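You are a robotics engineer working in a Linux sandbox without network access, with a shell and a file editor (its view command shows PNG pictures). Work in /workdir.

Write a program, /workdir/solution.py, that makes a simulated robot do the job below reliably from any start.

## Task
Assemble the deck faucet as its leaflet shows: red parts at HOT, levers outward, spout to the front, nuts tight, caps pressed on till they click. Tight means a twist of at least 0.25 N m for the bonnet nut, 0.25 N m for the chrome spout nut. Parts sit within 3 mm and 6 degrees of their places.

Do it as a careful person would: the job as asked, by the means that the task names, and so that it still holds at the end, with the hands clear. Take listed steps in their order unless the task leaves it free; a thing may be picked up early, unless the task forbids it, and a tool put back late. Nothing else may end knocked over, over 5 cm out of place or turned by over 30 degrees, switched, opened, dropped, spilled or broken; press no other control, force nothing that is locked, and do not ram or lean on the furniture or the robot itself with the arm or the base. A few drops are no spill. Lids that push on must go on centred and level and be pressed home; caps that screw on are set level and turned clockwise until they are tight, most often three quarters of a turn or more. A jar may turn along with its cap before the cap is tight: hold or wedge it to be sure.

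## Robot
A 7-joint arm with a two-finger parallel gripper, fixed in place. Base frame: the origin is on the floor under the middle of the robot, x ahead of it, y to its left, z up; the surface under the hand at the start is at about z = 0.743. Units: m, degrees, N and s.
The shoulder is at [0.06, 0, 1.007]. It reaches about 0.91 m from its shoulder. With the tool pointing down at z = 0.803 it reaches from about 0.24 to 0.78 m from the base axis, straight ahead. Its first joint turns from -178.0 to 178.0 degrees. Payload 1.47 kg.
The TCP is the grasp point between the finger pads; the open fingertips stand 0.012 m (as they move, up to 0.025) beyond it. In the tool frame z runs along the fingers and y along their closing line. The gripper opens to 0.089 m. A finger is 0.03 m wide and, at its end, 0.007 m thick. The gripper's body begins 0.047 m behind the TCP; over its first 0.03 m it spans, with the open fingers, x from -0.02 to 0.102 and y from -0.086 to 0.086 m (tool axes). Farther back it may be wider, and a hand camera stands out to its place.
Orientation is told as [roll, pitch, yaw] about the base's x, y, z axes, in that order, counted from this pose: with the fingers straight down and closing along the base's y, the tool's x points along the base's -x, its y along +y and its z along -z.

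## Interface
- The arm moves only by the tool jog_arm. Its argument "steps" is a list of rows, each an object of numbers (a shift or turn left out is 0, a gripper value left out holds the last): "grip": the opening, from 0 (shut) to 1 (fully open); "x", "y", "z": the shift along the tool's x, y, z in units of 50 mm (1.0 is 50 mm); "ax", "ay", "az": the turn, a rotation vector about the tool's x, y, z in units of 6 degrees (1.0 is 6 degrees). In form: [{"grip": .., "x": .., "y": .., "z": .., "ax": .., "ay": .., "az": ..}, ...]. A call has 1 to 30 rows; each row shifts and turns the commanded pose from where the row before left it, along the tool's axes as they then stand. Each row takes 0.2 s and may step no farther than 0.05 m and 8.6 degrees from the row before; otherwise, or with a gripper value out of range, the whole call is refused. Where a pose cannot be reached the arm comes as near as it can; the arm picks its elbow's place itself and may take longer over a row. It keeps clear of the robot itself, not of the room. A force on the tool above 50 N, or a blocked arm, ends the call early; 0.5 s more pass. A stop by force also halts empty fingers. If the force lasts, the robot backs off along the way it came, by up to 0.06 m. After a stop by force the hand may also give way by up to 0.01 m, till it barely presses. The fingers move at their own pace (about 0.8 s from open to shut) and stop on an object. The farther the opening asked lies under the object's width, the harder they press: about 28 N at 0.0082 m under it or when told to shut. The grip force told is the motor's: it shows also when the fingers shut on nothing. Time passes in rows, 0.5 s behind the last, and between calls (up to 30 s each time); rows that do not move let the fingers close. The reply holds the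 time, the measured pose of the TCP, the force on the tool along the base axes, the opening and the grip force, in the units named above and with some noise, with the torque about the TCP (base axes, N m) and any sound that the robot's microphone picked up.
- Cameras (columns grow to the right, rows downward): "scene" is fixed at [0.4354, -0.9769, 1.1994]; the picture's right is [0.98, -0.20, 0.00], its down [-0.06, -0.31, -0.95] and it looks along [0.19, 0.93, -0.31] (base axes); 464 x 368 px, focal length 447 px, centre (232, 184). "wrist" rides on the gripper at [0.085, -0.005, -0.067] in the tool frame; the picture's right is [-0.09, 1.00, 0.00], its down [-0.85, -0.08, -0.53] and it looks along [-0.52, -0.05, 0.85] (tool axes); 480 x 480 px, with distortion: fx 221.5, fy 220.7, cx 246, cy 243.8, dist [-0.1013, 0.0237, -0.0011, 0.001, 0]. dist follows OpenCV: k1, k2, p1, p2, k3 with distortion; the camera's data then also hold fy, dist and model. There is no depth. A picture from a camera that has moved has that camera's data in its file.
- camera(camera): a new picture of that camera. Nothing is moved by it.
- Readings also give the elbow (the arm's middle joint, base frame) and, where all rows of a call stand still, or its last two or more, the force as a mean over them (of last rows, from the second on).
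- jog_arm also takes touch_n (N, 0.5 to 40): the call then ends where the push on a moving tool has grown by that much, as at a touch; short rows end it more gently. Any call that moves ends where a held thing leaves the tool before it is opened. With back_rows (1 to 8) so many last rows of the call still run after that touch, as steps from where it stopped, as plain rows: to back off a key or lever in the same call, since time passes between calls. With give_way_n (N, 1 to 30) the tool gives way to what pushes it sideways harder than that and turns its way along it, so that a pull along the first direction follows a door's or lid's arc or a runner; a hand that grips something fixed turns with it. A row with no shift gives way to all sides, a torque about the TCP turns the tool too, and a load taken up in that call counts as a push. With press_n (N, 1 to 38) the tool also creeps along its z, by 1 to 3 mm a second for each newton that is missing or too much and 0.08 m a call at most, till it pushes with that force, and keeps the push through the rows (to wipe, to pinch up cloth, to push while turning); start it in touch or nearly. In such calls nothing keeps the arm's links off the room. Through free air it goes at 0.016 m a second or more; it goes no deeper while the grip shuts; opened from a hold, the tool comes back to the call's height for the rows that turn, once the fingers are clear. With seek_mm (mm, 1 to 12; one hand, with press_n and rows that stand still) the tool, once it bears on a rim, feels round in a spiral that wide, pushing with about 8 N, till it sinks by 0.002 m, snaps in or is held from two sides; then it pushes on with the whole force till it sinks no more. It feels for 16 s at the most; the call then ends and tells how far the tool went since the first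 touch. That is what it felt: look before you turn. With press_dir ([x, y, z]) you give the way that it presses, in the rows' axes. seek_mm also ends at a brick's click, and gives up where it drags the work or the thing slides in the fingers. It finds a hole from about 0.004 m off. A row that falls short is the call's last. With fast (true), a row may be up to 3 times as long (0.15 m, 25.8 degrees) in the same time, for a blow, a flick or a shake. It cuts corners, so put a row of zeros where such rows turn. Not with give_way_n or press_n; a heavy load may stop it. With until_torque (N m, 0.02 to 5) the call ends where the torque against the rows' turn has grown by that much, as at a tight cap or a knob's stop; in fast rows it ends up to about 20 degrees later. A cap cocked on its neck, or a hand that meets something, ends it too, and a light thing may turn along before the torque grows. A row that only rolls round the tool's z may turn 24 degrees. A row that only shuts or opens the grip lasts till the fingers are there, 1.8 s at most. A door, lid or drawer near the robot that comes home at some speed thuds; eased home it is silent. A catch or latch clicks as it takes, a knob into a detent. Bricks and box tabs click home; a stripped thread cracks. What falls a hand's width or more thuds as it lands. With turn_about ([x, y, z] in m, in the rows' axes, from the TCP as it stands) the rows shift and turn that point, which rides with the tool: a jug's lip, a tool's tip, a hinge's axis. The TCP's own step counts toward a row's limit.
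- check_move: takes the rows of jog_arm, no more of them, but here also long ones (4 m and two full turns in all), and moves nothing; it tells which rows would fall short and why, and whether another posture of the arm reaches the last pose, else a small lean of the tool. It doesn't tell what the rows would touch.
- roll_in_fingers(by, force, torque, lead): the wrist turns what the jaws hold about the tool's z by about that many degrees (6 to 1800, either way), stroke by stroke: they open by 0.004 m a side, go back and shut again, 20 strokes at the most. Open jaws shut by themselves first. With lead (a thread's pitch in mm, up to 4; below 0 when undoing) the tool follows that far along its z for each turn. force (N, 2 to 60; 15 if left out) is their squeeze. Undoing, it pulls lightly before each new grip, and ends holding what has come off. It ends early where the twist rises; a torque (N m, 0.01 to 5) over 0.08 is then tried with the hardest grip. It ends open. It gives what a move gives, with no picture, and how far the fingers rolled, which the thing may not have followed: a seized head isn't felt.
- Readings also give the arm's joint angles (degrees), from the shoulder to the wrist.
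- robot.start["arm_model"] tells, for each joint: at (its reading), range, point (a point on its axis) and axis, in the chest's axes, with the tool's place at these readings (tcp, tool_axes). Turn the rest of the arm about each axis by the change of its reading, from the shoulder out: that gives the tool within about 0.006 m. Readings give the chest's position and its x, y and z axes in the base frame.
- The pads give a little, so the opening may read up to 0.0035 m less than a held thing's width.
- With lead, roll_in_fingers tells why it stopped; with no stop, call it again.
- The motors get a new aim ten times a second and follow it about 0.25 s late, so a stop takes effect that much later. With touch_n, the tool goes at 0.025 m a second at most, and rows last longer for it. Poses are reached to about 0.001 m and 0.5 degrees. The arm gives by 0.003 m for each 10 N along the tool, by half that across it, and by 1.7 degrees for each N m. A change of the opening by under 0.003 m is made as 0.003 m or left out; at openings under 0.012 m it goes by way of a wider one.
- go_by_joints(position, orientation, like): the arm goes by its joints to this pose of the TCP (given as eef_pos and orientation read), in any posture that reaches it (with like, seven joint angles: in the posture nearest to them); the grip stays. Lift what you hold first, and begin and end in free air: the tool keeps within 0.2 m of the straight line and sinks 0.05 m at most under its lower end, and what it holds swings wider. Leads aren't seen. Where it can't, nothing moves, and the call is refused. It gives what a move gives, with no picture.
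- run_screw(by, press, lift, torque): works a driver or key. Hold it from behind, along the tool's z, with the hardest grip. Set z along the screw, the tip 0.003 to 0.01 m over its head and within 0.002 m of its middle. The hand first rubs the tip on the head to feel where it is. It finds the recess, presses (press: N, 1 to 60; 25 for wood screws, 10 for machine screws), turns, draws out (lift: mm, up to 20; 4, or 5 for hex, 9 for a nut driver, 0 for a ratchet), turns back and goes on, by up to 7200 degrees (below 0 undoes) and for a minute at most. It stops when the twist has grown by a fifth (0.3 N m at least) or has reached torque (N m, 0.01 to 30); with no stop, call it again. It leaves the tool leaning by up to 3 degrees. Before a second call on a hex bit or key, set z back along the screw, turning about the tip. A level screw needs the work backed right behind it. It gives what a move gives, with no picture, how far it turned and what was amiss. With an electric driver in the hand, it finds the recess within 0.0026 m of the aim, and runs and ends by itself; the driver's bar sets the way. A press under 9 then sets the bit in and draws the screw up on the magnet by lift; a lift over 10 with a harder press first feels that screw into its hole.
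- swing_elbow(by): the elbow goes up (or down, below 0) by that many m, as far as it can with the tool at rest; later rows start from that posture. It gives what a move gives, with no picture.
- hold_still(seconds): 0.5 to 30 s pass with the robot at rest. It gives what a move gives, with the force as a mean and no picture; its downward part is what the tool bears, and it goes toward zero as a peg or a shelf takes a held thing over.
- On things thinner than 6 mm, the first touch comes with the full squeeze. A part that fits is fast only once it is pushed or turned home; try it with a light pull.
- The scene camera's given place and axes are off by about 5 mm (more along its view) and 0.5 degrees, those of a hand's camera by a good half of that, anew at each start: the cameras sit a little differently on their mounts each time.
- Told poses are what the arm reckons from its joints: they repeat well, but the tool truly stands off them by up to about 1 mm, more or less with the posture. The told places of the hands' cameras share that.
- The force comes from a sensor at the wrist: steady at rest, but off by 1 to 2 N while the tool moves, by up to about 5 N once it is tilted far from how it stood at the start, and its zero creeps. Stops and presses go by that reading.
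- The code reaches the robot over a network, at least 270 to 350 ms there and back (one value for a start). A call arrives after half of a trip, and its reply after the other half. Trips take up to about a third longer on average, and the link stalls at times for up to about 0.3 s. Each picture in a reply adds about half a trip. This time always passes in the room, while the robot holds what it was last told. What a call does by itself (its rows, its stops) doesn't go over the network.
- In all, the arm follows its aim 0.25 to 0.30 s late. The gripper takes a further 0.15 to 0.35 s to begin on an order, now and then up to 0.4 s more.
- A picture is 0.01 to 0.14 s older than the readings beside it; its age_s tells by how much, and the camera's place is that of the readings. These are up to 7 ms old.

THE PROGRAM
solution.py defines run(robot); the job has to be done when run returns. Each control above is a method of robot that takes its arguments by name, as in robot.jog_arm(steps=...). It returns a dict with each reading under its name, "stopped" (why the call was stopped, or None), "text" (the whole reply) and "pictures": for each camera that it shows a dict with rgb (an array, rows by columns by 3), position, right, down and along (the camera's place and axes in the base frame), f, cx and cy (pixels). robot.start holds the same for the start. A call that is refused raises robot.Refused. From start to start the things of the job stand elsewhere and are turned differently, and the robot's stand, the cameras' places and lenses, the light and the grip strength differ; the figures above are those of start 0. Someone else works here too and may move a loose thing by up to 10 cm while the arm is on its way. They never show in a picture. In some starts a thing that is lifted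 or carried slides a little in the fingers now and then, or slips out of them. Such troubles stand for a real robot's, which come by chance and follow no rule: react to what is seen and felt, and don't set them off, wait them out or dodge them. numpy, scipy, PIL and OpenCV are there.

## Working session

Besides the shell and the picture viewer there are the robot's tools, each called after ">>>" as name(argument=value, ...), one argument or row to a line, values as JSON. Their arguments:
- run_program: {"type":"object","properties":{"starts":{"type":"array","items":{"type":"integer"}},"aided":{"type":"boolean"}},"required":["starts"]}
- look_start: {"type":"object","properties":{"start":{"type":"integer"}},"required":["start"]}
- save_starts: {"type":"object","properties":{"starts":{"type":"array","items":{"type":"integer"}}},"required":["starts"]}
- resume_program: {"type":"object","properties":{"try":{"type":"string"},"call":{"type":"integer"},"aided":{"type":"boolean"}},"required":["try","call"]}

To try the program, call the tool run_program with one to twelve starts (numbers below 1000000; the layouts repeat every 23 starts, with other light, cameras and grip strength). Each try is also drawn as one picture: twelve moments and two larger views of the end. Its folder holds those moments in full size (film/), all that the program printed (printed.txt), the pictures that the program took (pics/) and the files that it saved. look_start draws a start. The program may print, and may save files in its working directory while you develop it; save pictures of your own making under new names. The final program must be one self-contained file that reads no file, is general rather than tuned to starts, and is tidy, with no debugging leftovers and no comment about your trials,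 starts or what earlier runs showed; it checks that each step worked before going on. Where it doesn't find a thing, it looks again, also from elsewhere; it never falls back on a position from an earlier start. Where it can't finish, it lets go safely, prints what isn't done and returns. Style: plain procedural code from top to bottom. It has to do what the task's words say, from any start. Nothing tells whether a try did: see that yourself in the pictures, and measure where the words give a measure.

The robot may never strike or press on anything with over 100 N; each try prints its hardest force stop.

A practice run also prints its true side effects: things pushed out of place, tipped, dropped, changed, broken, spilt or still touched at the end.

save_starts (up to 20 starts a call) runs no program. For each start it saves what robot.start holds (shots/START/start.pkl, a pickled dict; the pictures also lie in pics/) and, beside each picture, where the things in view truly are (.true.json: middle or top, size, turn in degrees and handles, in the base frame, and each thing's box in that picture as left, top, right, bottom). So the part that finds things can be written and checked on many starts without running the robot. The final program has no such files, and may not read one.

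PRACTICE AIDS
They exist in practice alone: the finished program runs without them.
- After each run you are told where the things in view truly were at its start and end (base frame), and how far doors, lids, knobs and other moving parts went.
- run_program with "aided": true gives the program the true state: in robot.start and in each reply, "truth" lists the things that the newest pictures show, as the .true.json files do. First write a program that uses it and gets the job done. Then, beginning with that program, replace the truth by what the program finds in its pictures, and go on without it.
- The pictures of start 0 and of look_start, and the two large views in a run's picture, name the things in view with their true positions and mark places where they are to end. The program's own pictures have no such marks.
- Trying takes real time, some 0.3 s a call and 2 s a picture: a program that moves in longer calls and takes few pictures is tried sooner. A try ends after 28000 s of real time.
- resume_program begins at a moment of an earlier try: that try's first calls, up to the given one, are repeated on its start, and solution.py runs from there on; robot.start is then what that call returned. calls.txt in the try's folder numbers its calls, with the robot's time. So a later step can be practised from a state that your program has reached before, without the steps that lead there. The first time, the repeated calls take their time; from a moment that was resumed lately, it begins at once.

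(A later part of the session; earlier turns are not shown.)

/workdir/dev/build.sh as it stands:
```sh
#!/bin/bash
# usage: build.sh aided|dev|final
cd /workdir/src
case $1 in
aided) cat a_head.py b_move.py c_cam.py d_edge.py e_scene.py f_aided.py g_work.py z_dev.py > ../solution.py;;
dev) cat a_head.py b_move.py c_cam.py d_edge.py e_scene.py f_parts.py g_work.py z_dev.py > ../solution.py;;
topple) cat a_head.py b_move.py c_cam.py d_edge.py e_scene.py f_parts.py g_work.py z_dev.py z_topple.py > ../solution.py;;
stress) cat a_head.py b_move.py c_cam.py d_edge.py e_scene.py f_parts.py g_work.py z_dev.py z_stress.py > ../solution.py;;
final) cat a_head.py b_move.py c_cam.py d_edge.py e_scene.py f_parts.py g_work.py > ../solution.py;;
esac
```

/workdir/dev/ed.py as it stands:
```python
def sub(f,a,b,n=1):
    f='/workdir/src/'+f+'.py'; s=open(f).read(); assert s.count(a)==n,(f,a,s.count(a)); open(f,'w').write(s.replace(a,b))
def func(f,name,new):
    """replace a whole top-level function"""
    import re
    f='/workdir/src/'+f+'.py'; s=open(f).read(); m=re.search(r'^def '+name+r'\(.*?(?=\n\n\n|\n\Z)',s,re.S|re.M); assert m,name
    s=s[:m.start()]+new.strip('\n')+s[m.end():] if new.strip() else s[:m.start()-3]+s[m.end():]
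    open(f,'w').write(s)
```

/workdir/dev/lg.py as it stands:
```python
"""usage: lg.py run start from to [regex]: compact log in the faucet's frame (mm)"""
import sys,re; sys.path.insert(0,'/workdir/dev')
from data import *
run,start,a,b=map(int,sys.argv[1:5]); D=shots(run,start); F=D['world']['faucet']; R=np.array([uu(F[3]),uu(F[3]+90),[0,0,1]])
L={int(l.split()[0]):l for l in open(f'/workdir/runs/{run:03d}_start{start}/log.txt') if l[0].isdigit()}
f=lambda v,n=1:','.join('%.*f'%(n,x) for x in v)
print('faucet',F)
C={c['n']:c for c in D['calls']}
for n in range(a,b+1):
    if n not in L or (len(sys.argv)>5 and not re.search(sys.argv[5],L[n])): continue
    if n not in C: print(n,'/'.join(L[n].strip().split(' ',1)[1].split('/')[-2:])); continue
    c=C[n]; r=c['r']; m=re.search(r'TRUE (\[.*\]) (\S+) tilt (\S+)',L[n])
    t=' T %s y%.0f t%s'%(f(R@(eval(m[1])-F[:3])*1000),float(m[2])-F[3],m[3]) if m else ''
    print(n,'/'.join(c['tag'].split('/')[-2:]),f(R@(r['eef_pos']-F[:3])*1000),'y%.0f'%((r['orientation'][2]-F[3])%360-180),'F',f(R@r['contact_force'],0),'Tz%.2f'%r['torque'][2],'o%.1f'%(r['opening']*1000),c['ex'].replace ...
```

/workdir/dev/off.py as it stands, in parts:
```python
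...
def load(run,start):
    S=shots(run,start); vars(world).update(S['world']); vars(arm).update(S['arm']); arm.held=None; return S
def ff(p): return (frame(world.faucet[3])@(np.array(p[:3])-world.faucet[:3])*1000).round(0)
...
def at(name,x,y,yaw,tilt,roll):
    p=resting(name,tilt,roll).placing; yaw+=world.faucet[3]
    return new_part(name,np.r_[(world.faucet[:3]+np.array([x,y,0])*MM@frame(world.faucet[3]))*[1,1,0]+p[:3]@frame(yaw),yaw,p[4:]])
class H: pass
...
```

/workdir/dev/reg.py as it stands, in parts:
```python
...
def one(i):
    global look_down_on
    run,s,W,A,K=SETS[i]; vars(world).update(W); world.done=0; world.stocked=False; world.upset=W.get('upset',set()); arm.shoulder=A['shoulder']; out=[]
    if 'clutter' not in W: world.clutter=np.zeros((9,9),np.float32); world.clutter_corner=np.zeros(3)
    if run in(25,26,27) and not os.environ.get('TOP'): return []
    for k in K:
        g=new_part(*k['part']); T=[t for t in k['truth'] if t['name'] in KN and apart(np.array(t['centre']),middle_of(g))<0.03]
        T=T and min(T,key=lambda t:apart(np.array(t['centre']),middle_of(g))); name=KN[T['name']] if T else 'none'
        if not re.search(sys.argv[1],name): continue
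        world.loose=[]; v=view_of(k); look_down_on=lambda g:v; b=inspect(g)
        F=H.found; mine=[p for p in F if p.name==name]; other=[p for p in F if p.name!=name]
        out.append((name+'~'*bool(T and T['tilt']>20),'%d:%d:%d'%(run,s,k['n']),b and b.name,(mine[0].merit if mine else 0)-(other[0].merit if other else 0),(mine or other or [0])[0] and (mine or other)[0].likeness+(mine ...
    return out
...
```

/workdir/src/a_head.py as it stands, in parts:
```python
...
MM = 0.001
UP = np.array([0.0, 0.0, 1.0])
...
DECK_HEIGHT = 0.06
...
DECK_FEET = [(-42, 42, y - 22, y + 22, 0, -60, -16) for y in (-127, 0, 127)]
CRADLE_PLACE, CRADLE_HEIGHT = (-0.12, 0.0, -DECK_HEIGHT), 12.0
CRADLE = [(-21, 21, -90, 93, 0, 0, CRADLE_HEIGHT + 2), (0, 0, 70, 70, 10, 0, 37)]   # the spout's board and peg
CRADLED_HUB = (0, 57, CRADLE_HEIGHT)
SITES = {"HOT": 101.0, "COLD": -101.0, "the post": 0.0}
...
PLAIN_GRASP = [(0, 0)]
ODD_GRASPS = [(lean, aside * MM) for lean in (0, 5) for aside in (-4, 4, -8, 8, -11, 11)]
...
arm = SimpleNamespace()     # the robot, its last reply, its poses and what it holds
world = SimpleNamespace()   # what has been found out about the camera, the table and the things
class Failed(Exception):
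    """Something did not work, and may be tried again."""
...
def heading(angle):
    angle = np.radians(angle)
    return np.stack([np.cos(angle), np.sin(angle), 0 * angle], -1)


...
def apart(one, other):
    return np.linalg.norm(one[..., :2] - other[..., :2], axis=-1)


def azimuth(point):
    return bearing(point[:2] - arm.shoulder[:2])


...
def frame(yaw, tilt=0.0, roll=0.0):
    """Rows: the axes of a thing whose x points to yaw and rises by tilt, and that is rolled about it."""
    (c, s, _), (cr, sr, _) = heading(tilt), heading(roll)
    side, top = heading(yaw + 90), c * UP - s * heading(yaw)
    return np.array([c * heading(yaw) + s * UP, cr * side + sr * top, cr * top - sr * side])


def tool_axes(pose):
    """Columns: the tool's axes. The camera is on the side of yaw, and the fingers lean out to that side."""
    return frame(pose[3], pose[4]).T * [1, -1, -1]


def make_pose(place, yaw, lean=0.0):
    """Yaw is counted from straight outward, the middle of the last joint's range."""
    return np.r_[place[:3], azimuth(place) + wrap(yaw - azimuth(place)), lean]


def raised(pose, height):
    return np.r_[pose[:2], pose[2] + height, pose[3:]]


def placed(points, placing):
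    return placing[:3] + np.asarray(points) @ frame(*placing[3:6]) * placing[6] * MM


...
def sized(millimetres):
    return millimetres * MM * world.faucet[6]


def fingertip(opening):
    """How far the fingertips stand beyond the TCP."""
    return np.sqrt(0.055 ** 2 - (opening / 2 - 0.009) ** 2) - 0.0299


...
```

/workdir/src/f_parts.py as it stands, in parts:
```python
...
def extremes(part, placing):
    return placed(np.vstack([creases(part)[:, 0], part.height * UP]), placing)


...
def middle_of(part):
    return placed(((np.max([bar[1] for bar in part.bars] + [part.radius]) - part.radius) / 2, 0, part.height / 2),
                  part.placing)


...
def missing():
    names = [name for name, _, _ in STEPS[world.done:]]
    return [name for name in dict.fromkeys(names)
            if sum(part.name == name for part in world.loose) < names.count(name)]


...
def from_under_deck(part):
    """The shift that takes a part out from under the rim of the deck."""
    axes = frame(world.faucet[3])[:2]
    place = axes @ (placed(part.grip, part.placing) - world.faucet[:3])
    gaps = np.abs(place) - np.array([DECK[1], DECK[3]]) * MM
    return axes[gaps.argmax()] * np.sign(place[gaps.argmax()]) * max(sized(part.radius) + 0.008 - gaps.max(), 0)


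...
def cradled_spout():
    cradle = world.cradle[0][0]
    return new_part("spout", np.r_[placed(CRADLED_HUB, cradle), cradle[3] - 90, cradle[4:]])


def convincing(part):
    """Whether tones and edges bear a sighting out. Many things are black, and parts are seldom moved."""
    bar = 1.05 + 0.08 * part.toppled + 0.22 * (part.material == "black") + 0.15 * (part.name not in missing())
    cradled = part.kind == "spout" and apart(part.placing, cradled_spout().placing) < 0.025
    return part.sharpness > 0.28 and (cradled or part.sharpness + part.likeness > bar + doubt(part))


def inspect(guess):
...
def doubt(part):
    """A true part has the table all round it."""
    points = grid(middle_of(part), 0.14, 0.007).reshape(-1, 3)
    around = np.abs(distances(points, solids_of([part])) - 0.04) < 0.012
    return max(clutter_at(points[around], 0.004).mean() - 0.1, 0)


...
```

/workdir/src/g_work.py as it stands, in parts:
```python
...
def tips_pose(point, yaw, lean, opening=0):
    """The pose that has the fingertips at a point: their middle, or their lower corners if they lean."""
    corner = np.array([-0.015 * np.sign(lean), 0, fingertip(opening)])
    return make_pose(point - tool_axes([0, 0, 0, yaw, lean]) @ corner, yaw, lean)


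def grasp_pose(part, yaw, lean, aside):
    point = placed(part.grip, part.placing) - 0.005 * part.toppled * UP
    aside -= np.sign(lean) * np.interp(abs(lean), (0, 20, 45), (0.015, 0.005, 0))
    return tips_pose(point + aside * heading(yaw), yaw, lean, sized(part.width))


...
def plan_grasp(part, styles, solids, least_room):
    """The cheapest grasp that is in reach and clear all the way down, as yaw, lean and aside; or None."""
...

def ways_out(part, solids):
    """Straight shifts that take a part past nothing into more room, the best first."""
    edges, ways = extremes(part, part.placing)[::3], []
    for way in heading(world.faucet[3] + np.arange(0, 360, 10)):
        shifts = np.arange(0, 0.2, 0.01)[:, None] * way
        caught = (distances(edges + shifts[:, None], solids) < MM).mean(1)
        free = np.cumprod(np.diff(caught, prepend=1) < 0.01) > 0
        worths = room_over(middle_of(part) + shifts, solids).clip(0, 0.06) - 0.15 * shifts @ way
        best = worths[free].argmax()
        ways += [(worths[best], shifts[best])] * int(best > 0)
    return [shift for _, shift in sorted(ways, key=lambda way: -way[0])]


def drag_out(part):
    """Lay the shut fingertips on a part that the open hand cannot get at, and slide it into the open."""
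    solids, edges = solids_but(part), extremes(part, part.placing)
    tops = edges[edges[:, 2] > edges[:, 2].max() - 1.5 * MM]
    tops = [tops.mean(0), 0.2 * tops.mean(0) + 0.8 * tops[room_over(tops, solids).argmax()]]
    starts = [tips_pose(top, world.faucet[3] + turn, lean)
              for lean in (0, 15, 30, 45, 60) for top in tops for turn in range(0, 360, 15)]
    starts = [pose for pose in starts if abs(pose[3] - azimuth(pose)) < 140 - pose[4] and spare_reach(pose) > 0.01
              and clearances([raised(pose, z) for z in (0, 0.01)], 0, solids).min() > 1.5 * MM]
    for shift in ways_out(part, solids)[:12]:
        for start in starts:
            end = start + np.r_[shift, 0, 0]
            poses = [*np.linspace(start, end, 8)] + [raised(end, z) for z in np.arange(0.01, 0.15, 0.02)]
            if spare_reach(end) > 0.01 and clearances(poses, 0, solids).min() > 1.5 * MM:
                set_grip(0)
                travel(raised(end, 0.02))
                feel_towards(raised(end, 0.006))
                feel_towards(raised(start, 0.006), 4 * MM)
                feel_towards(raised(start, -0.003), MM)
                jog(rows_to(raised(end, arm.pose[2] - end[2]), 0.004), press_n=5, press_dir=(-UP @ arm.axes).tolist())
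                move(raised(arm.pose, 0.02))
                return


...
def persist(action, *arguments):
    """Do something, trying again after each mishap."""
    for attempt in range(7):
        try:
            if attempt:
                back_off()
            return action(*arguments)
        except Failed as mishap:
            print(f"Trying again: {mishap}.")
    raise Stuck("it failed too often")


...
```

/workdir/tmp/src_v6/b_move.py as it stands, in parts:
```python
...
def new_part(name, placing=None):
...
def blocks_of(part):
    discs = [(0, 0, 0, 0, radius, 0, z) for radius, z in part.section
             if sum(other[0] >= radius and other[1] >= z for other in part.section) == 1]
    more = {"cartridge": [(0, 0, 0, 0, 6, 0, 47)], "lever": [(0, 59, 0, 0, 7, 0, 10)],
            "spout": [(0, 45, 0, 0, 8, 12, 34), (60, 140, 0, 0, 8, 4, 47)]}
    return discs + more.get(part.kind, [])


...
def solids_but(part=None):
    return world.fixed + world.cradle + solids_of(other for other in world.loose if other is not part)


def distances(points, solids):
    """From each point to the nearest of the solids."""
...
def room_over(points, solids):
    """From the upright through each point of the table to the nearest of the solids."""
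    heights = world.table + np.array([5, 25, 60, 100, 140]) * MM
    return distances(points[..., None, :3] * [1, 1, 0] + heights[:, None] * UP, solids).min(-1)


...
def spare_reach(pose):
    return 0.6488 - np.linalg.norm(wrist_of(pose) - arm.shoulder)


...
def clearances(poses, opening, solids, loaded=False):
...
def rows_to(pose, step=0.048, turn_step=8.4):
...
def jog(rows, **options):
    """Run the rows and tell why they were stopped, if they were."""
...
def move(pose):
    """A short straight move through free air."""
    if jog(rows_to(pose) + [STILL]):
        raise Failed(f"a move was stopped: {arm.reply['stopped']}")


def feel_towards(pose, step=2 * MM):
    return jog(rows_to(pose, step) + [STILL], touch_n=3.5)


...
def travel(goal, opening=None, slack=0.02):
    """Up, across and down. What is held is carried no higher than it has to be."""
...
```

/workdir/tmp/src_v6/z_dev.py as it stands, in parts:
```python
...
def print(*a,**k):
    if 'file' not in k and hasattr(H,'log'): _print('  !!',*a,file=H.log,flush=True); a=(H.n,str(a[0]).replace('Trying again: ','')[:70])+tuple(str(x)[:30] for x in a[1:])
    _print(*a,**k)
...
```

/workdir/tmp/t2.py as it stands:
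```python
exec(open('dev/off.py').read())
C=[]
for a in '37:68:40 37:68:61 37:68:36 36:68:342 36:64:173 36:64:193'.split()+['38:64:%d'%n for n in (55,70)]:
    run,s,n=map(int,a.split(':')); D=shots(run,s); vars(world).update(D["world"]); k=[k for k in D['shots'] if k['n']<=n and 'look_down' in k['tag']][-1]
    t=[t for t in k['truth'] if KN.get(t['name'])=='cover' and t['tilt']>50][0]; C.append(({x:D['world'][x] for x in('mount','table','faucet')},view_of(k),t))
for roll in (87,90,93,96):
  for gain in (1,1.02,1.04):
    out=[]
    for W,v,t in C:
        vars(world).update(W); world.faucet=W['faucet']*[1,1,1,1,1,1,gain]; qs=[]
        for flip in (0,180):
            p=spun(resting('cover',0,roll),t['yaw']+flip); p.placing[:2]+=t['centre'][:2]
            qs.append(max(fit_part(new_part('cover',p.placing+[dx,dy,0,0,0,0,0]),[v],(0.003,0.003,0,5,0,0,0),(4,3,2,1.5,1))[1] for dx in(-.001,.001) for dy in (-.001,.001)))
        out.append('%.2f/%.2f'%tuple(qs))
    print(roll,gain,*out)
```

```bash
cd /workdir && sed -i "s/    if run in(25,26,27)/    world.cradle=[(np.r_[world.faucet[:3]+CRADLE_PLACE@frame(world.faucet[3]),world.faucet[3:]],b) for b in CRADLE]\n    if run in(25,26,27)/" dev/reg.py && cat > tmp/e.py <<'E'
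exec(open('dev/ed.py').read())
func('f_parts','convincing','''def convincing(part):
    """Whether tones and edges bear a sighting out. Many things are black, and the deck half hides what is under it."""
    bar = 1.27 if part.material == "black" else 0.83 if from_under_deck(part).any() else 1.05
    bar += 0.08 * part.toppled + 0.15 * (part.name not in missing()) + doubt(part)
    cradled = part.kind == "spout" and apart(part.placing, cradled_spout().placing) < 0.025
    return part.sharpness > 0.28 and (cradled or part.sharpness + part.likeness > bar)
''')
sub('a_head','''CRADLE = [(-21, 21, -90, 93, 0, 0, CRADLE_HEIGHT + 2), (0, 0, 70, 70, 10, 0, 37)]   # the spout's board and peg
''','''CRADLE = [(-21, 21, -90, 93, 0, 0, 14), (0, 0, 70, 70, 10, 0, 37), (-16, 16, -86, -54, 0, 0, 17)]   # board, peg, rest
''')
sub('a_head','''CRADLE_PLACE, CRADLE_HEIGHT = (-0.12, 0.0, -DECK_HEIGHT), 12.0
''','''CRADLE_PLACE, CRADLE_HEIGHT = (-0.12, 0.0, -DECK_HEIGHT), 12.0   # the spout waits on a cradle
''')
sub('b_move','''(60, 140, 0, 0, 8, 4, 47)]}''','''(60, 140, 0, 0, 8, 4, 47), (137, 137, 0, 0, 12, 4, 22)]}''')
sub('g_work','np.arange(0, 0.2, 0.01)[:, None] * way','np.arange(0, 0.3, 0.01)[:, None] * way')
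sub('g_work','.clip(0, 0.06) - 0.15 * shifts @ way','.clip(0, 0.055) - 0.06 * shifts @ way')
E
python3 tmp/e.py; (TOP=1 python3 dev/reg.py . > tmp/reg1.txt 2>&1; cut -c1-260 tmp/reg1.txt)
```

```text
blue button 34 margin [0.61 0.63 0.66] l+q [1.57 1.63 1.63] l 0.98 err 0.9/1.5 []
blue button~ 1 margin [0.87] l+q [1.81] l 0.97 err 0.9/0.9 []
blue cartridge 35 margin [-0.19  0.27  0.33] l+q [1.11 1.28 1.29] l 0.80 err 0.8/1.9 [('29:41:70', None)]
blue cartridge~ 1 margin [0.44] l+q [1.39] l 0.89 err 27.8/27.8 []
bonnet nut 80 margin [1.   1.03 1.04] l+q [1.29 1.31 1.37] l 0.87 err 0.9/2.8 []
cap 12 margin [0.43 0.56 0.58] l+q [1.65 1.67 1.68] l 0.95 err 0.8/1.6 []
cover 83 margin [0.4  0.41 0.46] l+q [1.45 1.46 1.47] l 0.86 err 0.9/2.5 []
cover~ 1 margin [0.58] l+q [1.38] l 0.85 err 1.0/1.0 []
lever 81 margin [0.11 0.13 0.13] l+q [1.32 1.33 1.34] l 0.85 err 1.1/3.1 []
none 148 margin [-1.96 -1.94 -1.94] l+q [1.73 1.73 1.74 1.75 1.76] l 0.00 err 0.0/0.0 [('21:0:32', 'cap'), ('21:1:32', 'cap'), ('21:22:32', 'cap'), ('21:3:36', 'cap'), ('22:1:38', 'cap'), ('22:22:38', 'cap'), ('22:3:42', 'cap'), ('22:5:42', 'cap'), ('23:22:38'
red button 34 margin [0.49 0.55 0.59] l+q [1.65 1.66 1.67] l 0.96 err 0.9/2.1 []
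red cartridge 36 margin [0.37 0.42 0.49] l+q [1.33 1.36 1.37] l 0.89 err 1.0/2.4 []
ring 62 margin [0.31 0.32 0.32] l+q [1.54 1.63 1.65] l 0.90 err 0.9/1.9 []
seat 74 margin [0.32 0.32 0.41] l+q [1.54 1.55 1.55] l 0.89 err 0.9/2.1 []
seat~ 2 margin [0.31 0.35] l+q [1.67 1.71] l 0.93 err 7.6/7.7 []
spout 31 margin [0.2  0.21 0.21] l+q [1.13 1.13 1.16] l 0.72 err 1.0/2.1 []
spout nut 40 margin [0.21 0.27 0.36] l+q [1.41 1.42 1.46] l 0.91 err 0.9/2.1 []
```

```bash
cd /workdir; grep '^none' tmp/reg1.txt | grep -o "('[0-9:]*', '[a-z ]*')" | grep -v "'cap'" | tr '\n' ' '; python3 dev/resume.py 39:77:451:4:5:bonnet_nut 30:45:269:2:3:red_cartridge 39:77:865:10:11:red_button 31:60:326:8:10 36:68:323:7:8
```

```text
('25:19:38', 'red button') ('25:19:42', 'blue button') ('25:19:44', 'cover') ('25:19:46', 'lever') ('25:19:48', 'ring') ('25:19:50', 'seat') ('25:19:52', 'ring') ('25:19:54', 'cover') ('25:19:56', 'spout nut') ('25:19:58', 'lever') ('25:19:60', 'blue cartridge') ('25:19:103', 'red cartridge') ('25:19:107', 'bonnet nut') ('25:19:113', 'bonnet nut') ('25:19:115', 'spout') ('25:19:158', 'seat') ('25:19:180', 'lever') ('25:19:205', 'blue cartridge') ('25:19:233', 'bonnet nut') ('25:19:255', 'red cartridge') ('26:21:42', 'seat') ('26:21:48', 'lever') ('26:21:50', 'ring') ('26:21:52', 'red button') ('26:21:54', 'lever') ('26:21:56', 'ring') ('26:21:58', 'blue button') ('26:21:60', 'cover') ('26:21:62', 'spout') ('26:21:66', 'spout nut') ('26:21:68', 'bonnet nut') ('26:21:74', 'bonnet nut') ('26:21:76', 'blue cartridge') ('26:21:78', 'red cartridge') ('26:21:96', 'blue cartridge') ('26:21:100', 'cover') ('27:16:102', 'bonnet nut') 
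```

>>> resume_program(
  try="039_start77",
  call=451,
  aided=true,
)

```text
start 77: the program ran to its end; ended at 1439 s after 183 calls; force stops 0; side effects: none; picture: runs/046_start77/film.png
truly, at the start (base frame, m): rubber valve seat middle [0.533, 0.05, 0.745], turned -101.0 degrees; red valve cartridge middle [0.726, 0.127, 0.764], turned -76.0 degrees; chrome valve cover middle [0.758, -0.049, 0.753], turned -73.0 degrees; faucet lever middle [0.659, 0.186, 0.745], turned 8.0 degrees; white bearing ring middle [0.523, -0.027, 0.741], turned -86.0 degrees; rubber valve seat middle [0.651, 0.042, 0.745], turned -99.0 degrees; blue valve cartridge middle [0.664, -0.402, 0.764], turned -131.0 degrees; chrome valve cover middle [0.649, -0.526, 0.753], turned -89.0 degrees; faucet lever middle [0.537, -0.529, 0.745], turned -27.0 degrees; white bearing ring middle [0.54, -0.319, 0.741], turned -95.0 degrees; swing spout middle [0.526, -0.182, 0.772], turned -11.0 degrees; bonnet nut middle [0.609, -0.385, 0.744], turned -125.0 degrees; red index button middle [0.597, 0.011, 0.743], turned -63.0 degrees; bonnet nut middle [0.468, -0.423, 0.744], turned -127.0 degrees; blue index button middle [0.583, -0.48, 0.743], turned -127.0 degrees; chrome spout nut middle [0.869, 0.013, 0.743], turned -150.0 degrees
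truly, at the end (base frame, m): red valve cartridge middle [0.662, -0.108, 0.843], turned -100.0 degrees; chrome valve cover middle [0.758, -0.049, 0.753], turned -73.0 degrees; faucet lever middle [0.659, 0.186, 0.745], turned 8.0 degrees; white bearing ring middle [0.523, -0.027, 0.741], turned -86.0 degrees; blue valve cartridge middle [0.625, -0.305, 0.843], turned -100.0 degrees; chrome valve cover middle [0.412, -0.511, 0.753], turned -103.0 degrees; faucet lever middle [0.537, -0.529, 0.745], turned -27.0 degrees; white bearing ring middle [0.54, -0.319, 0.741], turned -95.0 degrees; swing spout middle [0.526, -0.182, 0.772], turned -11.0 degrees; bonnet nut middle [0.56, -0.264, 0.756], turned -170.0 degrees; red index button middle [0.597, 0.011, 0.743], turned -63.0 degrees; bonnet nut middle [0.468, -0.423, 0.744], turned -127.0 degrees; blue index button middle [0.583, -0.48, 0.743], turned -127.0 degrees; chrome spout nut middle [0.719, 0.052, 0.743], turned -147.0 degrees; black dome cap middle [0.547, -0.415, 0.745], turned -101.0 degrees; faucet leaflet middle [0.841, -0.341, 0.873], turned -101.0 degrees
53 the hand cannot get at the bonnet nut.
74 the hand cannot get at the bonnet nut.
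95 the hand cannot get at the bonnet nut.
116 the hand cannot get at the bonnet nut.
137 the hand cannot get at the bonnet nut.
158 the hand cannot get at the bonnet nut.
179 the hand cannot get at the bonnet nut.
179 Stopped: it failed too often. Not done: bonnet nut at HOT, bonnet nut
```

>>> resume_program(
  try="030_start45",
  call=269,
  aided=true,
)

```text
start 45: the program ran to its end; ended at 1139 s after 219 calls; force stops 0; side effects: none; picture: runs/047_start45/film.png
truly, at the start (base frame, m): rubber valve seat middle [0.611, 0.1, 0.745], turned -77.0 degrees; red valve cartridge middle [0.635, -0.309, 0.763], turned -99.0 degrees; chrome valve cover middle [0.726, 0.067, 0.752], turned -81.0 degrees; faucet lever middle [0.599, 0.246, 0.745], turned -11.0 degrees; white bearing ring middle [0.601, -0.004, 0.741], turned -109.0 degrees; rubber valve seat middle [0.442, -0.292, 0.745], turned -64.0 degrees; blue valve cartridge middle [0.671, 0.086, 0.763], turned -106.0 degrees; chrome valve cover middle [0.709, -0.439, 0.752], turned -121.0 degrees; faucet lever middle [0.73, -0.535, 0.745], turned 35.0 degrees; white bearing ring middle [0.446, -0.2, 0.741], turned -88.0 degrees; swing spout middle [0.531, -0.133, 0.772], turned -6.0 degrees; bonnet nut middle [0.737, -0.006, 0.744], turned -111.0 degrees; red index button middle [0.553, -0.443, 0.743], turned -68.0 degrees; bonnet nut middle [0.59, -0.501, 0.744], turned -100.0 degrees; blue index button middle [0.672, 0.145, 0.743], turned -96.0 degrees; chrome spout nut middle [0.756, 0.135, 0.743], turned -57.0 degrees
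truly, at the end (base frame, m): rubber valve seat middle [0.66, -0.047, 0.808], turned -101.0 degrees; red valve cartridge middle [0.611, -0.2, 0.747], turned -23.0 degrees; chrome valve cover middle [0.726, 0.067, 0.752], turned -81.0 degrees; faucet lever middle [0.599, 0.246, 0.745], turned -11.0 degrees; white bearing ring middle [0.517, 0.056, 0.741], turned -101.0 degrees; rubber valve seat middle [0.64, -0.246, 0.808], turned -42.0 degrees; blue valve cartridge middle [0.671, 0.086, 0.763], turned -106.0 degrees; chrome valve cover middle [0.52, -0.321, 0.752], turned -122.0 degrees; faucet lever middle [0.4, -0.582, 0.745], turned 11.0 degrees; white bearing ring middle [0.446, -0.2, 0.741], turned -88.0 degrees; swing spout middle [0.529, -0.133, 0.772], turned -7.0 degrees; bonnet nut middle [0.737, -0.006, 0.744], turned -111.0 degrees; red index button middle [0.43, -0.395, 0.743], turned -99.0 degrees; bonnet nut middle [0.529, -0.452, 0.744], turned -98.0 degrees; blue index button middle [0.672, 0.145, 0.743], turned -96.0 degrees; chrome spout nut middle [0.756, 0.135, 0.743], turned -57.0 degrees
53 the hand cannot get at the red cartridge.
80 the hand cannot get at the red cartridge.
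107 the hand cannot get at the red cartridge.
134 the hand cannot get at the red cartridge.
161 the hand cannot get at the red cartridge.
188 the hand cannot get at the red cartridge.
215 the hand cannot get at the red cartridge.
215 Stopped: it failed too often. Not done: red cartridge at HOT, blue car
```

>>> resume_program(
  try="039_start77",
  call=865,
  aided=true,
)

```text
start 77: the program ran to its end; ended at 2431 s after 173 calls; force stops 1, the hardest at 53 N; side effects: faucet bonnet1 was dropped, not set down; picture: runs/048_start77/film.png
truly, at the start (base frame, m): rubber valve seat middle [0.533, 0.05, 0.745], turned -101.0 degrees; red valve cartridge middle [0.726, 0.127, 0.764], turned -76.0 degrees; chrome valve cover middle [0.758, -0.049, 0.753], turned -73.0 degrees; faucet lever middle [0.659, 0.186, 0.745], turned 8.0 degrees; white bearing ring middle [0.523, -0.027, 0.741], turned -86.0 degrees; rubber valve seat middle [0.651, 0.042, 0.745], turned -99.0 degrees; blue valve cartridge middle [0.664, -0.402, 0.764], turned -131.0 degrees; chrome valve cover middle [0.649, -0.526, 0.753], turned -89.0 degrees; faucet lever middle [0.537, -0.529, 0.745], turned -27.0 degrees; white bearing ring middle [0.54, -0.319, 0.741], turned -95.0 degrees; swing spout middle [0.526, -0.182, 0.772], turned -11.0 degrees; bonnet nut middle [0.609, -0.385, 0.744], turned -125.0 degrees; red index button middle [0.597, 0.011, 0.743], turned -63.0 degrees; bonnet nut middle [0.468, -0.423, 0.744], turned -127.0 degrees; blue index button middle [0.583, -0.48, 0.743], turned -127.0 degrees; chrome spout nut middle [0.869, 0.013, 0.743], turned -150.0 degrees
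truly, at the end (base frame, m): red valve cartridge middle [0.66, -0.107, 0.845], turned -101.0 degrees; chrome valve cover middle [0.724, -0.296, 0.753], turned -109.0 degrees; faucet lever middle [0.659, 0.186, 0.745], turned 8.0 degrees; white bearing ring middle [0.523, -0.027, 0.741], turned -86.0 degrees; blue valve cartridge middle [0.624, -0.307, 0.845], turned -102.0 degrees; chrome valve cover middle [0.412, -0.511, 0.753], turned -103.0 degrees; faucet lever middle [0.537, -0.529, 0.745], turned -27.0 degrees; white bearing ring middle [0.54, -0.319, 0.741], turned -95.0 degrees; swing spout middle [0.525, -0.182, 0.772], turned -11.0 degrees; bonnet nut middle [0.554, -0.257, 0.757], turned -169.0 degrees; red index button middle [0.597, 0.011, 0.743], turned -63.0 degrees; bonnet nut middle [0.411, -0.468, 0.744], turned -48.0 degrees; blue index button middle [0.583, -0.48, 0.743], turned -127.0 degrees; chrome spout nut middle [0.719, 0.052, 0.743], turned -147.0 degrees; black dome cap middle [0.547, -0.415, 0.745], turned -101.0 degrees; faucet leaflet middle [0.841, -0.341, 0.873], turned -101.0 degrees
46 the fingers met something over the cover.
68 the cover did not go home at COLD.
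93 the cover did not go home at COLD.
118 the cover did not go home at COLD.
143 the cover did not go home at COLD.
169 Stopped: end of test. Not done: lever at HOT, lever at COLD, r
```

>>> resume_program(
  try="031_start60",
  call=326,
  aided=true,
)

```text
start 60: the program ran to its end; ended at 1093 s after 135 calls; force stops 0; side effects: none; picture: runs/049_start60/film.png
truly, at the start (base frame, m): rubber valve seat middle [0.496, -0.211, 0.754], turned -151.0 degrees; red valve cartridge middle [0.604, -0.265, 0.771], turned -85.0 degrees; chrome valve cover middle [0.681, -0.301, 0.761], turned -131.0 degrees; faucet lever middle [0.697, -0.12, 0.754], turned -35.0 degrees; white bearing ring middle [0.504, -0.298, 0.75], turned -145.0 degrees; rubber valve seat middle [0.325, -0.667, 0.754], turned -110.0 degrees; blue valve cartridge middle [0.392, -0.617, 0.771], turned -136.0 degrees; chrome valve cover middle [0.388, -0.749, 0.761], turned -153.0 degrees; faucet lever middle [0.27, -0.807, 0.754], turned -42.0 degrees; white bearing ring middle [0.288, -0.499, 0.75], turned -154.0 degrees; swing spout middle [0.4, -0.403, 0.779], turned -36.0 degrees; bonnet nut middle [0.631, -0.404, 0.753], turned -94.0 degrees; red index button middle [0.255, -0.634, 0.752], turned -96.0 degrees; bonnet nut middle [0.227, -0.593, 0.753], turned -115.0 degrees; blue index button middle [0.53, -0.224, 0.752], turned -89.0 degrees; chrome spout nut middle [0.636, -0.186, 0.752], turned -117.0 degrees
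truly, at the end (base frame, m): red valve cartridge middle [0.551, -0.398, 0.849], turned -126.0 degrees; chrome valve cover middle [0.552, -0.399, 0.835], turned -141.0 degrees; faucet lever middle [0.565, -0.378, 0.858], turned 54.0 degrees; white bearing ring middle [0.504, -0.298, 0.75], turned -145.0 degrees; blue valve cartridge middle [0.441, -0.551, 0.849], turned -126.0 degrees; chrome valve cover middle [0.441, -0.552, 0.835], turned -118.0 degrees; faucet lever middle [0.427, -0.571, 0.858], turned -126.0 degrees; white bearing ring middle [0.288, -0.499, 0.75], turned -154.0 degrees; swing spout middle [0.4, -0.403, 0.779], turned -36.0 degrees; red index button middle [0.255, -0.634, 0.752], turned -96.0 degrees; blue index button middle [0.53, -0.224, 0.752], turned -89.0 degrees; chrome spout nut middle [0.636, -0.187, 0.752], turned -117.0 degrees; black dome cap middle [0.318, -0.564, 0.754], turned -118.0 degrees
131 Stopped: end of test. Not done: red button at HOT, blue button
```

>>> resume_program(
  try="036_start68",
  call=323,
  aided=true,
)

```text
start 68: the program ran to its end; ended at 963 s after 79 calls; force stops 0; side effects: none; picture: runs/050_start68/film.png
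truly, at the start (base frame, m): rubber valve seat middle [0.611, 0.1, 0.745], turned -77.0 degrees; red valve cartridge middle [0.635, -0.309, 0.763], turned -99.0 degrees; chrome valve cover middle [0.726, 0.067, 0.752], turned -81.0 degrees; faucet lever middle [0.599, 0.246, 0.745], turned -11.0 degrees; white bearing ring middle [0.601, -0.004, 0.741], turned -109.0 degrees; rubber valve seat middle [0.442, -0.292, 0.745], turned -64.0 degrees; blue valve cartridge middle [0.671, 0.086, 0.763], turned -106.0 degrees; chrome valve cover middle [0.709, -0.439, 0.752], turned -121.0 degrees; faucet lever middle [0.73, -0.535, 0.745], turned 35.0 degrees; white bearing ring middle [0.446, -0.2, 0.741], turned -88.0 degrees; swing spout middle [0.531, -0.133, 0.772], turned -6.0 degrees; bonnet nut middle [0.737, -0.006, 0.744], turned -111.0 degrees; red index button middle [0.553, -0.443, 0.743], turned -68.0 degrees; bonnet nut middle [0.59, -0.501, 0.744], turned -100.0 degrees; blue index button middle [0.672, 0.145, 0.743], turned -96.0 degrees; chrome spout nut middle [0.756, 0.135, 0.743], turned -57.0 degrees
truly, at the end (base frame, m): red valve cartridge middle [0.66, -0.047, 0.843], turned -96.0 degrees; chrome valve cover middle [0.661, -0.046, 0.828], turned -96.0 degrees; faucet lever middle [0.599, 0.246, 0.745], turned -11.0 degrees; white bearing ring middle [0.518, 0.056, 0.741], turned -101.0 degrees; blue valve cartridge middle [0.64, -0.246, 0.843], turned -96.0 degrees; chrome valve cover middle [0.641, -0.247, 0.828], turned 38.0 degrees; faucet lever middle [0.401, -0.456, 0.745], turned 17.0 degrees; white bearing ring middle [0.446, -0.2, 0.741], turned -88.0 degrees; swing spout middle [0.531, -0.133, 0.772], turned -6.0 degrees; red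 index button middle [0.553, -0.443, 0.743], turned -68.0 degrees; bonnet nut middle [0.64, -0.246, 0.832], turned 64.0 degrees; blue index button middle [0.672, 0.145, 0.743], turned -96.0 degrees; chrome spout nut middle [0.756, 0.135, 0.743], turned -57.0 degrees; black dome cap middle [0.457, -0.526, 0.745], turned -126.0 degrees
75 Stopped: end of test. Not done: lever at HOT, lever at COLD, r
```

```bash
cd /workdir && python3 dev/lg.py 46 77 44 98 'drag|take|close' | cut -c1-150; cat > tmp/t.py <<'E'
exec(open('/workdir/dev/off.py').read())
for run,start,name in ((46,77,'bonnet nut'),(47,45,'red cartridge')):
    S=load(run,start)
    k=[c for c in S['shots'] if c['part'] and c['part'][0]==name and 'look_again' in c['tag']][0]; part=new_part(*k['part'])
    print(run,start,ff(middle_of(part)),part.placing[3]-world.faucet[3],[(p.name,ff(p.placing)) for p in world.loose if apart(p.placing,world.faucet)<0.2])
    solids=solids_but(part)
    for w in ways_out(part,solids)[:12]: print((frame(world.faucet[3])@w*1000).round(), room_over(middle_of(part)+w,solids).round(3),end='; ')
    edges=extremes(part, part.placing)
    tops = edges[edges[:, 2] > edges[:, 2].max() - 1.5 * MM]
    tops = [tops.mean(0), 0.2 * tops.mean(0) + 0.8 * tops[room_over(tops, solids).argmax()]]
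    print([ff(t) for t in tops])
    for lean in (0,15,30,45,60):
      for yaw in (-90,-45,-15,0,15,45):
        pose=tips_pose(tops[1],world.faucet[3]+yaw,lean)
        c=[clearances([raised(pose,z) for z in (0,.01)],0,[s]).min()*1000 for s in solids]; k=int(np.argmin(c))
        print(lean,yaw,'%.1f'%c[k],k,end=' | ')
      print()
E
python3 tmp/t.py
```

```text
faucet [  0.6433  -0.2062   0.7973 -10.5268   0.       0.       0.9934]
47 drag_out/set_grip -147.3,-45.7,53.3 y-18 F -0,-0,-0 Tz-0.02 o0.0  T -78.5,-66.3,-40.3 y-158 t90
48 drag_out/travel -72.1,-73.5,22.9 y-0 F -0,-0,-1 Tz-0.01 o0.0  T -78.5,-66.3,-40.3 y-158 t90
49 drag_out/feel_towards -72.0,-73.4,9.3 y-0 F -0,-0,-0 Tz0.00 o0.0  T -78.5,-66.3,-40.3 y-158 t90
50 drag_out/feel_towards -79.3,-66.3,9.0 y0 F -0,-0,-1 Tz-0.01 o0.0  T -78.5,-66.3,-40.3 y-158 t90
51 drag_out/feel_towards -78.9,-66.4,3.0 y0 F -0,-0,-0 Tz-0.01 o0.0 row 9: touch T -79.5,-66.5,-41.3 y-158 t90
52 take/drag_out -71.0,-73.0,2.2 y-0 F -1,1,5 Tz-0.01 o0.0  T -71.4,-72.1,-41.3 y-159 t90
53 drag_out/move -72.7,-73.4,17.6 y-0 F -0,0,-0 Tz-0.01 o0.0  T -71.4,-72.1,-41.3 y-159 t90
46 77 [-79. -66. -40.] 560.929840095866 [('spout', array([-120.,   68.,  -48.])), ('ring', array([ -81., -130.,  -60.])), ('cover', array([ 84., 176., -60.]))]
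[160.  -0.   0.] 0.036; [ 6. -8.  0.] 0.027; [6. 8. 0.] 0.027; [ 7. 19.  0.] 0.027; [  7. -19.   0.] 0.027; [8. 6. 0.] 0.026; [ 8. -6.  0.] 0.026; [5. 9. 0.] 0.025; [ 5. -9.  0.] 0.025; [167.  30.   0.] 0.035; [158. -28.   0.] 0.034; [9. 5. 0.] 0.025; [array([-79., -66., -21.]), array([-74., -71., -21.])]
0 -90 13.9 0 | 0 -45 9.3 19 | 0 -15 -2.5 18 | 0 0 13.4 0 | 0 15 12.6 2 | 0 45 -19.3 2 | 
15 -90 13.8 0 | 15 -45 4.9 0 | 15 -15 0.1 0 | 15 0 0.2 0 | 15 15 0.1 0 | 15 45 -2.5 2 | 
30 -90 13.9 0 | 30 -45 7.4 0 | 30 -15 3.5 0 | 30 0 3.7 0 | 30 15 3.5 0 | 30 45 7.4 0 | 
45 -90 9.1 2 | 45 -45 10.9 0 | 45 -15 8.2 0 | 45 0 8.6 0 | 45 15 8.2 0 | 45 45 10.9 0 | 
60 -90 1.4 1 | 60 -45 3.1 25 | 60 -15 0.7 25 | 60 0 1.7 25 | 60 15 0.7 25 | 60 45 7.2 25 | 
47 45 [-34. -59. -50.] 139.03383206332876 [('spout', array([-121.,   67.,  -49.])), ('bonnet nut', array([ 73., 149., -60.]))]
[-161. -135.    0.] 0.059; [128. -23.   0.] 0.049; [128.  23.   0.] 0.047; [130.   0.   0.] 0.046; [-58. -69.   0.] 0.038; [-45. -78.   0.] 0.034; [-38. -14.   0.] 0.027; [-38.  14.   0.] 0.027; [-39.   7.   0.] 0.026; [-39.  -7.   0.] 0.026; [-40.   0.   0.] 0.025; [-35. -20.   0.] 0.024; [array([-47., -74., -34.]), array([-52., -73., -34.])]
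0 -90 -8.0 0 | 0 -45 -6.2 0 | 0 -15 -4.0 0 | 0 0 -4.0 0 | 0 15 -4.0 0 | 0 45 -21.0 2 | 
15 -90 -8.0 0 | 15 -45 -8.0 0 | 15 -15 -8.0 0 | 15 0 -8.0 0 | 15 15 -8.0 0 | 15 45 -16.5 2 | 
30 -90 -9.9 2 | 30 -45 -8.0 0 | 30 -15 -7.8 0 | 30 0 -6.2 0 | 30 15 -7.8 0 | 30 45 -8.0 0 | 
45 -90 -13.2 2 | 45 -45 -5.7 0 | 45 -15 -4.0 0 | 45 0 -4.0 0 | 45 15 -4.0 0 | 45 45 -5.7 0 | 
60 -90 -17.4 0 | 60 -45 -13.8 17 | 60 -15 -4.0 0 | 60 0 -4.0 0 | 60 15 -4.0 0 | 60 45 -4.0 0 | 
```

```bash
cd /workdir && cat > tmp/e.py <<'E'
exec(open('dev/ed.py').read())
func('g_work','ways_out','''def ways_out(part, solids):
    """Straight shifts that take a part past nothing, the short ones that end in much room first."""
    edges = extremes(part, part.placing)[::3]
    shifts = np.arange(0.01, 0.3, 0.01)[:, None, None] * heading(world.faucet[3] + np.arange(0, 360, 10))
    caught = (distances(edges + shifts[:, :, None], solids) < MM).mean(-1)
    free = np.cumprod(caught < (distances(edges, solids) < MM).mean() + 0.01, axis=0) > 0
    shifts = shifts[3::3][free[3::3]]
    worths = room_over(middle_of(part) + shifts, solids).clip(0, 0.055) - 0.06 * np.linalg.norm(shifts, axis=1)
    return shifts[np.argsort(-worths)]
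''')
sub('g_work','for shift in ways_out(part, solids)[:12]:','for shift in ways_out(part, solids)[:30]:')
E
python3 tmp/e.py; cat > tmp/t.py <<'E'
exec(open('/workdir/dev/off.py').read())
def set_grip(o):
    f=sys._getframe(1).f_locals; H.shift=f['shift']; H.say='drag %s y%d l%d %s'%(ff(f['start']),round(f['start'][3]-world.faucet[3]),f['start'][4],(frame(world.faucet[3])@f['shift']*1000).round()); raise Failed()
def chain(part,say=False):
    for k in range(4):
        g=plan_grasp(part, PLAIN_GRASP, solids_but(part), 0.004) or plan_grasp(part, PLAIN_GRASP + ODD_GRASPS, solids_but(part), -0.002)
        if g: return str(k)
        try: drag_out(part); return 'x'
        except Failed: part=new_part(part.name,part.placing+np.r_[H.shift,0,0,0,0]); say and print(H.say)
    return 'o'
S=load(46,77)
k=[c for c in S['shots'] if c['part'] and c['part'][0]=='bonnet nut' and 'look_again' in c['tag']][0]
t=time.time(); print(chain(new_part(*k['part']),True),time.time()-t)
world.loose=[p for p in world.loose if p.name!='ring']
rng=np.random.default_rng(0)
for name,tilt,roll in (('seat',0,90),('red cartridge',0,106),('bonnet nut',0,0),('bonnet nut',0,90),('cover',0,0),('cover',0,90),('lever',0,0),('red button',0,180),('ring',0,0)):
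    out=''
    for x in (-50,-60,-70,-80):
        for y in (-90,-50,50,90):
            p=at(name,x,y,rng.uniform(0,360),tilt,roll)
            out+='.' if distances(extremes(p,p.placing),solids_but()).min()<=0 else chain(p)
        out+=' '
    print(name,roll,out,flush=True)
E
timeout 560 python3 tmp/t.py
```

```text
drag [-79. -66.   3.] y60 l0 [ 7. 39.  0.]
drag [-72. -27.   3.] y60 l0 [-0. 40.  0.]
drag [-72.  13.   3.] y15 l0 [-0. 40.  0.]
drag [-72.  53.   3.] y45 l0 [-17.  98.   0.]
o 9.169168472290039
seat 90 x0xx 0110 1101 0100 
red cartridge 106 xx0. 100x 0011 .... 
bonnet nut 0 .00. 0000 0000 .... 
bonnet nut 90 xx0. 1100 1001 .0.. 
cover 0 .00. 0000 0000 .... 
cover 90 .... .... 0011 .... 
lever 0 00.1 .1.0 0... .1.. 
red button 180 0000 0000 0000 0000 
ring 0 .000 0000 0000 0000 
```

```bash
cd /workdir && cat > tmp/e.py <<'E'
exec(open('dev/ed.py').read())
func('g_work','tips_pose','')
func('g_work','grasp_pose','''def grasp_pose(part, yaw, lean, aside):
    """Upright, the pads stand aside from the part's middle as told; leaning, their lower corners take it."""
    point = placed(part.grip, part.placing) - 0.005 * part.toppled * UP
    corner = np.array([-0.015 * np.sign(lean), 0, fingertip(sized(part.width))])
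    aside -= np.sign(lean) * np.interp(abs(lean), (0, 20, 45), (0.015, 0.005, 0))
    return make_pose(point + aside * heading(yaw) - tool_axes([0, 0, 0, yaw, lean]) @ corner, yaw, lean)
''')
func('g_work','drag_out','''def drag_out(part):
    """Lay the shut fingertips on a part that the open hand cannot get at, and slide it into the open."""
    solids, edges = solids_but(part), extremes(part, part.placing)
    tops = edges[edges[:, 2] > edges[:, 2].max() - 1.5 * MM]
    starts = [make_pose(top + aside * MM * heading(yaw) + fingertip(0) * UP, yaw)
              for top in (tops.mean(0), tops[room_over(tops, solids).argmax()])
              for aside in (0, -8, 8, -14, 14) for yaw in world.faucet[3] + np.arange(0, 360, 15)]
    starts = [pose for pose in starts if abs(pose[3] - azimuth(pose)) < 140 and spare_reach(pose) > 0.01
              and clearances([pose, raised(pose, 0.01)], 0, solids).min() > MM]
    for shift in ways_out(part, solids)[:30]:
        for start in starts:
            end = start + np.r_[shift, 0, 0]
            poses = [*np.linspace(start, end, 8)] + [raised(end, z) for z in np.arange(0.01, 0.15, 0.02)]
            if spare_reach(end) > 0.01 and clearances(poses, 0, solids).min() > MM:
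                set_grip(0)
                travel(raised(end, 0.03))
                feel_towards(raised(end, 0.006))
                feel_towards(raised(start, 0.006), 4 * MM)
                feel_towards(raised(start, -0.003), MM)
                jog(rows_to(raised(end, arm.pose[2] - end[2]), 0.005), press_n=5)
                move(raised(arm.pose, 0.02))
                return
''')
E
python3 tmp/e.py; sed -i 's/for x in (-50,-60,-70,-80)/for x in (-40,-50,-60,-70)/' tmp/t.py; timeout 560 python3 tmp/t.py
```

```text
drag [-79. -66.   3.] y60 l0 [ 7. 39.  0.]
drag [-72. -27.   3.] y60 l0 [-0. 40.  0.]
drag [-72.  13.   3.] y15 l0 [-0. 40.  0.]
drag [-72.  53.   3.] y45 l0 [-17.  98.   0.]
o 10.873524904251099
seat 90 x1xx 0111 1101 0100 
red cartridge 106 xx1. .1xx .011 0000 
bonnet nut 0 .11. .00. 0000 0000 
bonnet nut 90 111. .111 1001 0001 
cover 0 .11. .00. 0000 0000 
cover 90 .... .... .... 1011 
lever 0 .0.. ...0 1.x0 .1.. 
red button 180 1xxx 0000 0000 0000 
ring 0 .1x. .000 0000 0000 
```

```bash
cd /workdir && sed -i 's/for attempt in range(7):/for attempt in range(9):/' src/g_work.py && head -12 tmp/t.py > tmp/t2.py && sed -i '/^S=load/,$d' tmp/t2.py && cat >> tmp/t2.py <<'E'
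for run,start,name in ((47,45,'red cartridge'),(42,52,'ring')):
    S=load(run,start)
    for k in [c for c in S['shots'] if c['part'] and c['part'][0]==name and 'look_again' in c['tag']][:2]: print(chain(new_part(*k['part']),True))
E
python3 tmp/t2.py; python3 dev/resume.py 39:77:451:4:5:bonnet_nut 30:45:269:2:3:red_cartridge 31:52:77:0:0:ring
```

```text
drag [-67. -73. -10.] y0 l0 [-169. -141.    0.]
1
drag [-67. -73. -10.] y0 l0 [-169. -141.    0.]
1
drag [-63.  84. -27.] y0 l0 [-14. -38.   0.]
1
drag [-62.  84. -27.] y0 l0 [-14. -38.   0.]
1
```

>>> resume_program(
  try="031_start52",
  call=77,
  aided=true,
)

```text
start 52: the program ran to its end; ended at 587 s after 149 calls; force stops 1, the hardest at 50 N; side effects: none; picture: runs/051_start52/film.png
truly, at the start (base frame, m): rubber valve seat middle [0.516, 0.264, 0.741], turned -83.0 degrees; red valve cartridge middle [0.567, 0.37, 0.76], turned -61.0 degrees; chrome valve cover middle [0.676, 0.269, 0.749], turned -62.0 degrees; faucet lever middle [0.53, 0.417, 0.741], turned 6.0 degrees; white bearing ring middle [0.595, 0.123, 0.737], turned -76.0 degrees; rubber valve seat middle [0.621, -0.214, 0.741], turned -64.0 degrees; blue valve cartridge middle [0.705, -0.155, 0.76], turned -108.0 degrees; chrome valve cover middle [0.878, -0.163, 0.749], turned -84.0 degrees; faucet lever middle [0.767, -0.33, 0.741], turned -10.0 degrees; white bearing ring middle [0.591, -0.099, 0.737], turned -60.0 degrees; swing spout middle [0.549, 0.048, 0.769], turned 13.0 degrees; bonnet nut middle [0.595, 0.295, 0.741], turned -87.0 degrees; red index button middle [0.484, -0.136, 0.739], turned -92.0 degrees; bonnet nut middle [0.73, -0.215, 0.741], turned -91.0 degrees; blue index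 button middle [0.43, 0.248, 0.739], turned -117.0 degrees; chrome spout nut middle [0.653, 0.389, 0.739], turned -69.0 degrees
truly, at the end (base frame, m): rubber valve seat middle [0.516, 0.264, 0.741], turned -83.0 degrees; red valve cartridge middle [0.567, 0.37, 0.76], turned -61.0 degrees; chrome valve cover middle [0.676, 0.269, 0.749], turned -62.0 degrees; faucet lever middle [0.53, 0.417, 0.741], turned 6.0 degrees; white bearing ring middle [0.433, 0.149, 0.737], turned -66.0 degrees; rubber valve seat middle [0.621, -0.214, 0.741], turned -64.0 degrees; blue valve cartridge middle [0.705, -0.155, 0.76], turned -108.0 degrees; chrome valve cover middle [0.878, -0.163, 0.749], turned -84.0 degrees; faucet lever middle [0.767, -0.33, 0.741], turned -10.0 degrees; white bearing ring middle [0.583, -0.133, 0.737], turned -63.0 degrees; swing spout middle [0.549, 0.048, 0.769], turned 13.0 degrees; bonnet nut middle [0.595, 0.295, 0.741], turned -87.0 degrees; red index button middle [0.484, -0.136, 0.739], turned -92.0 degrees; bonnet nut middle [0.73, -0.215, 0.741], turned -91.0 degrees; blue index button middle [0.43, 0.248, 0.739], turned -117.0 degrees; chrome spout nut middle [0.653, 0.389, 0.739], turned -69.0 degrees
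64 the hand cannot get at the ring.
96 the hand cannot get at the ring.
141 HELD
145 Stopped: end of test. Not done: seat at HOT, seat at COLD, red
```

>>> resume_program(
  try="030_start45",
  call=269,
  aided=true,
)

```text
start 45: the program ran to its end; ended at 1142 s after 211 calls; force stops 1, the hardest at 53 N; side effects: none; picture: runs/052_start45/film.png
truly, at the start (base frame, m): rubber valve seat middle [0.611, 0.1, 0.745], turned -77.0 degrees; red valve cartridge middle [0.635, -0.309, 0.763], turned -99.0 degrees; chrome valve cover middle [0.726, 0.067, 0.752], turned -81.0 degrees; faucet lever middle [0.599, 0.246, 0.745], turned -11.0 degrees; white bearing ring middle [0.601, -0.004, 0.741], turned -109.0 degrees; rubber valve seat middle [0.442, -0.292, 0.745], turned -64.0 degrees; blue valve cartridge middle [0.671, 0.086, 0.763], turned -106.0 degrees; chrome valve cover middle [0.709, -0.439, 0.752], turned -121.0 degrees; faucet lever middle [0.73, -0.535, 0.745], turned 35.0 degrees; white bearing ring middle [0.446, -0.2, 0.741], turned -88.0 degrees; swing spout middle [0.531, -0.133, 0.772], turned -6.0 degrees; bonnet nut middle [0.737, -0.006, 0.744], turned -111.0 degrees; red index button middle [0.553, -0.443, 0.743], turned -68.0 degrees; bonnet nut middle [0.59, -0.501, 0.744], turned -100.0 degrees; blue index button middle [0.672, 0.145, 0.743], turned -96.0 degrees; chrome spout nut middle [0.756, 0.135, 0.743], turned -57.0 degrees
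truly, at the end (base frame, m): rubber valve seat middle [0.66, -0.047, 0.808], turned -101.0 degrees; red valve cartridge middle [0.632, -0.211, 0.747], turned -53.0 degrees; chrome valve cover middle [0.726, 0.067, 0.752], turned -81.0 degrees; faucet lever middle [0.599, 0.246, 0.745], turned -11.0 degrees; white bearing ring middle [0.517, 0.056, 0.741], turned -101.0 degrees; rubber valve seat middle [0.64, -0.246, 0.808], turned -42.0 degrees; blue valve cartridge middle [0.671, 0.086, 0.763], turned -106.0 degrees; chrome valve cover middle [0.52, -0.321, 0.752], turned -122.0 degrees; faucet lever middle [0.4, -0.582, 0.745], turned 11.0 degrees; white bearing ring middle [0.446, -0.2, 0.741], turned -88.0 degrees; swing spout middle [0.529, -0.133, 0.772], turned -7.0 degrees; bonnet nut middle [0.737, -0.006, 0.744], turned -111.0 degrees; red index button middle [0.43, -0.395, 0.743], turned -99.0 degrees; bonnet nut middle [0.529, -0.452, 0.744], turned -98.0 degrees; blue index button middle [0.672, 0.145, 0.743], turned -96.0 degrees; chrome spout nut middle [0.756, 0.135, 0.743], turned -57.0 degrees
53 the red cartridge is not where it was.
93 the hand cannot get at the red cartridge.
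207 Stopped: the red cartridge was not found. Not done: red cartridge at HOT, blue car
```

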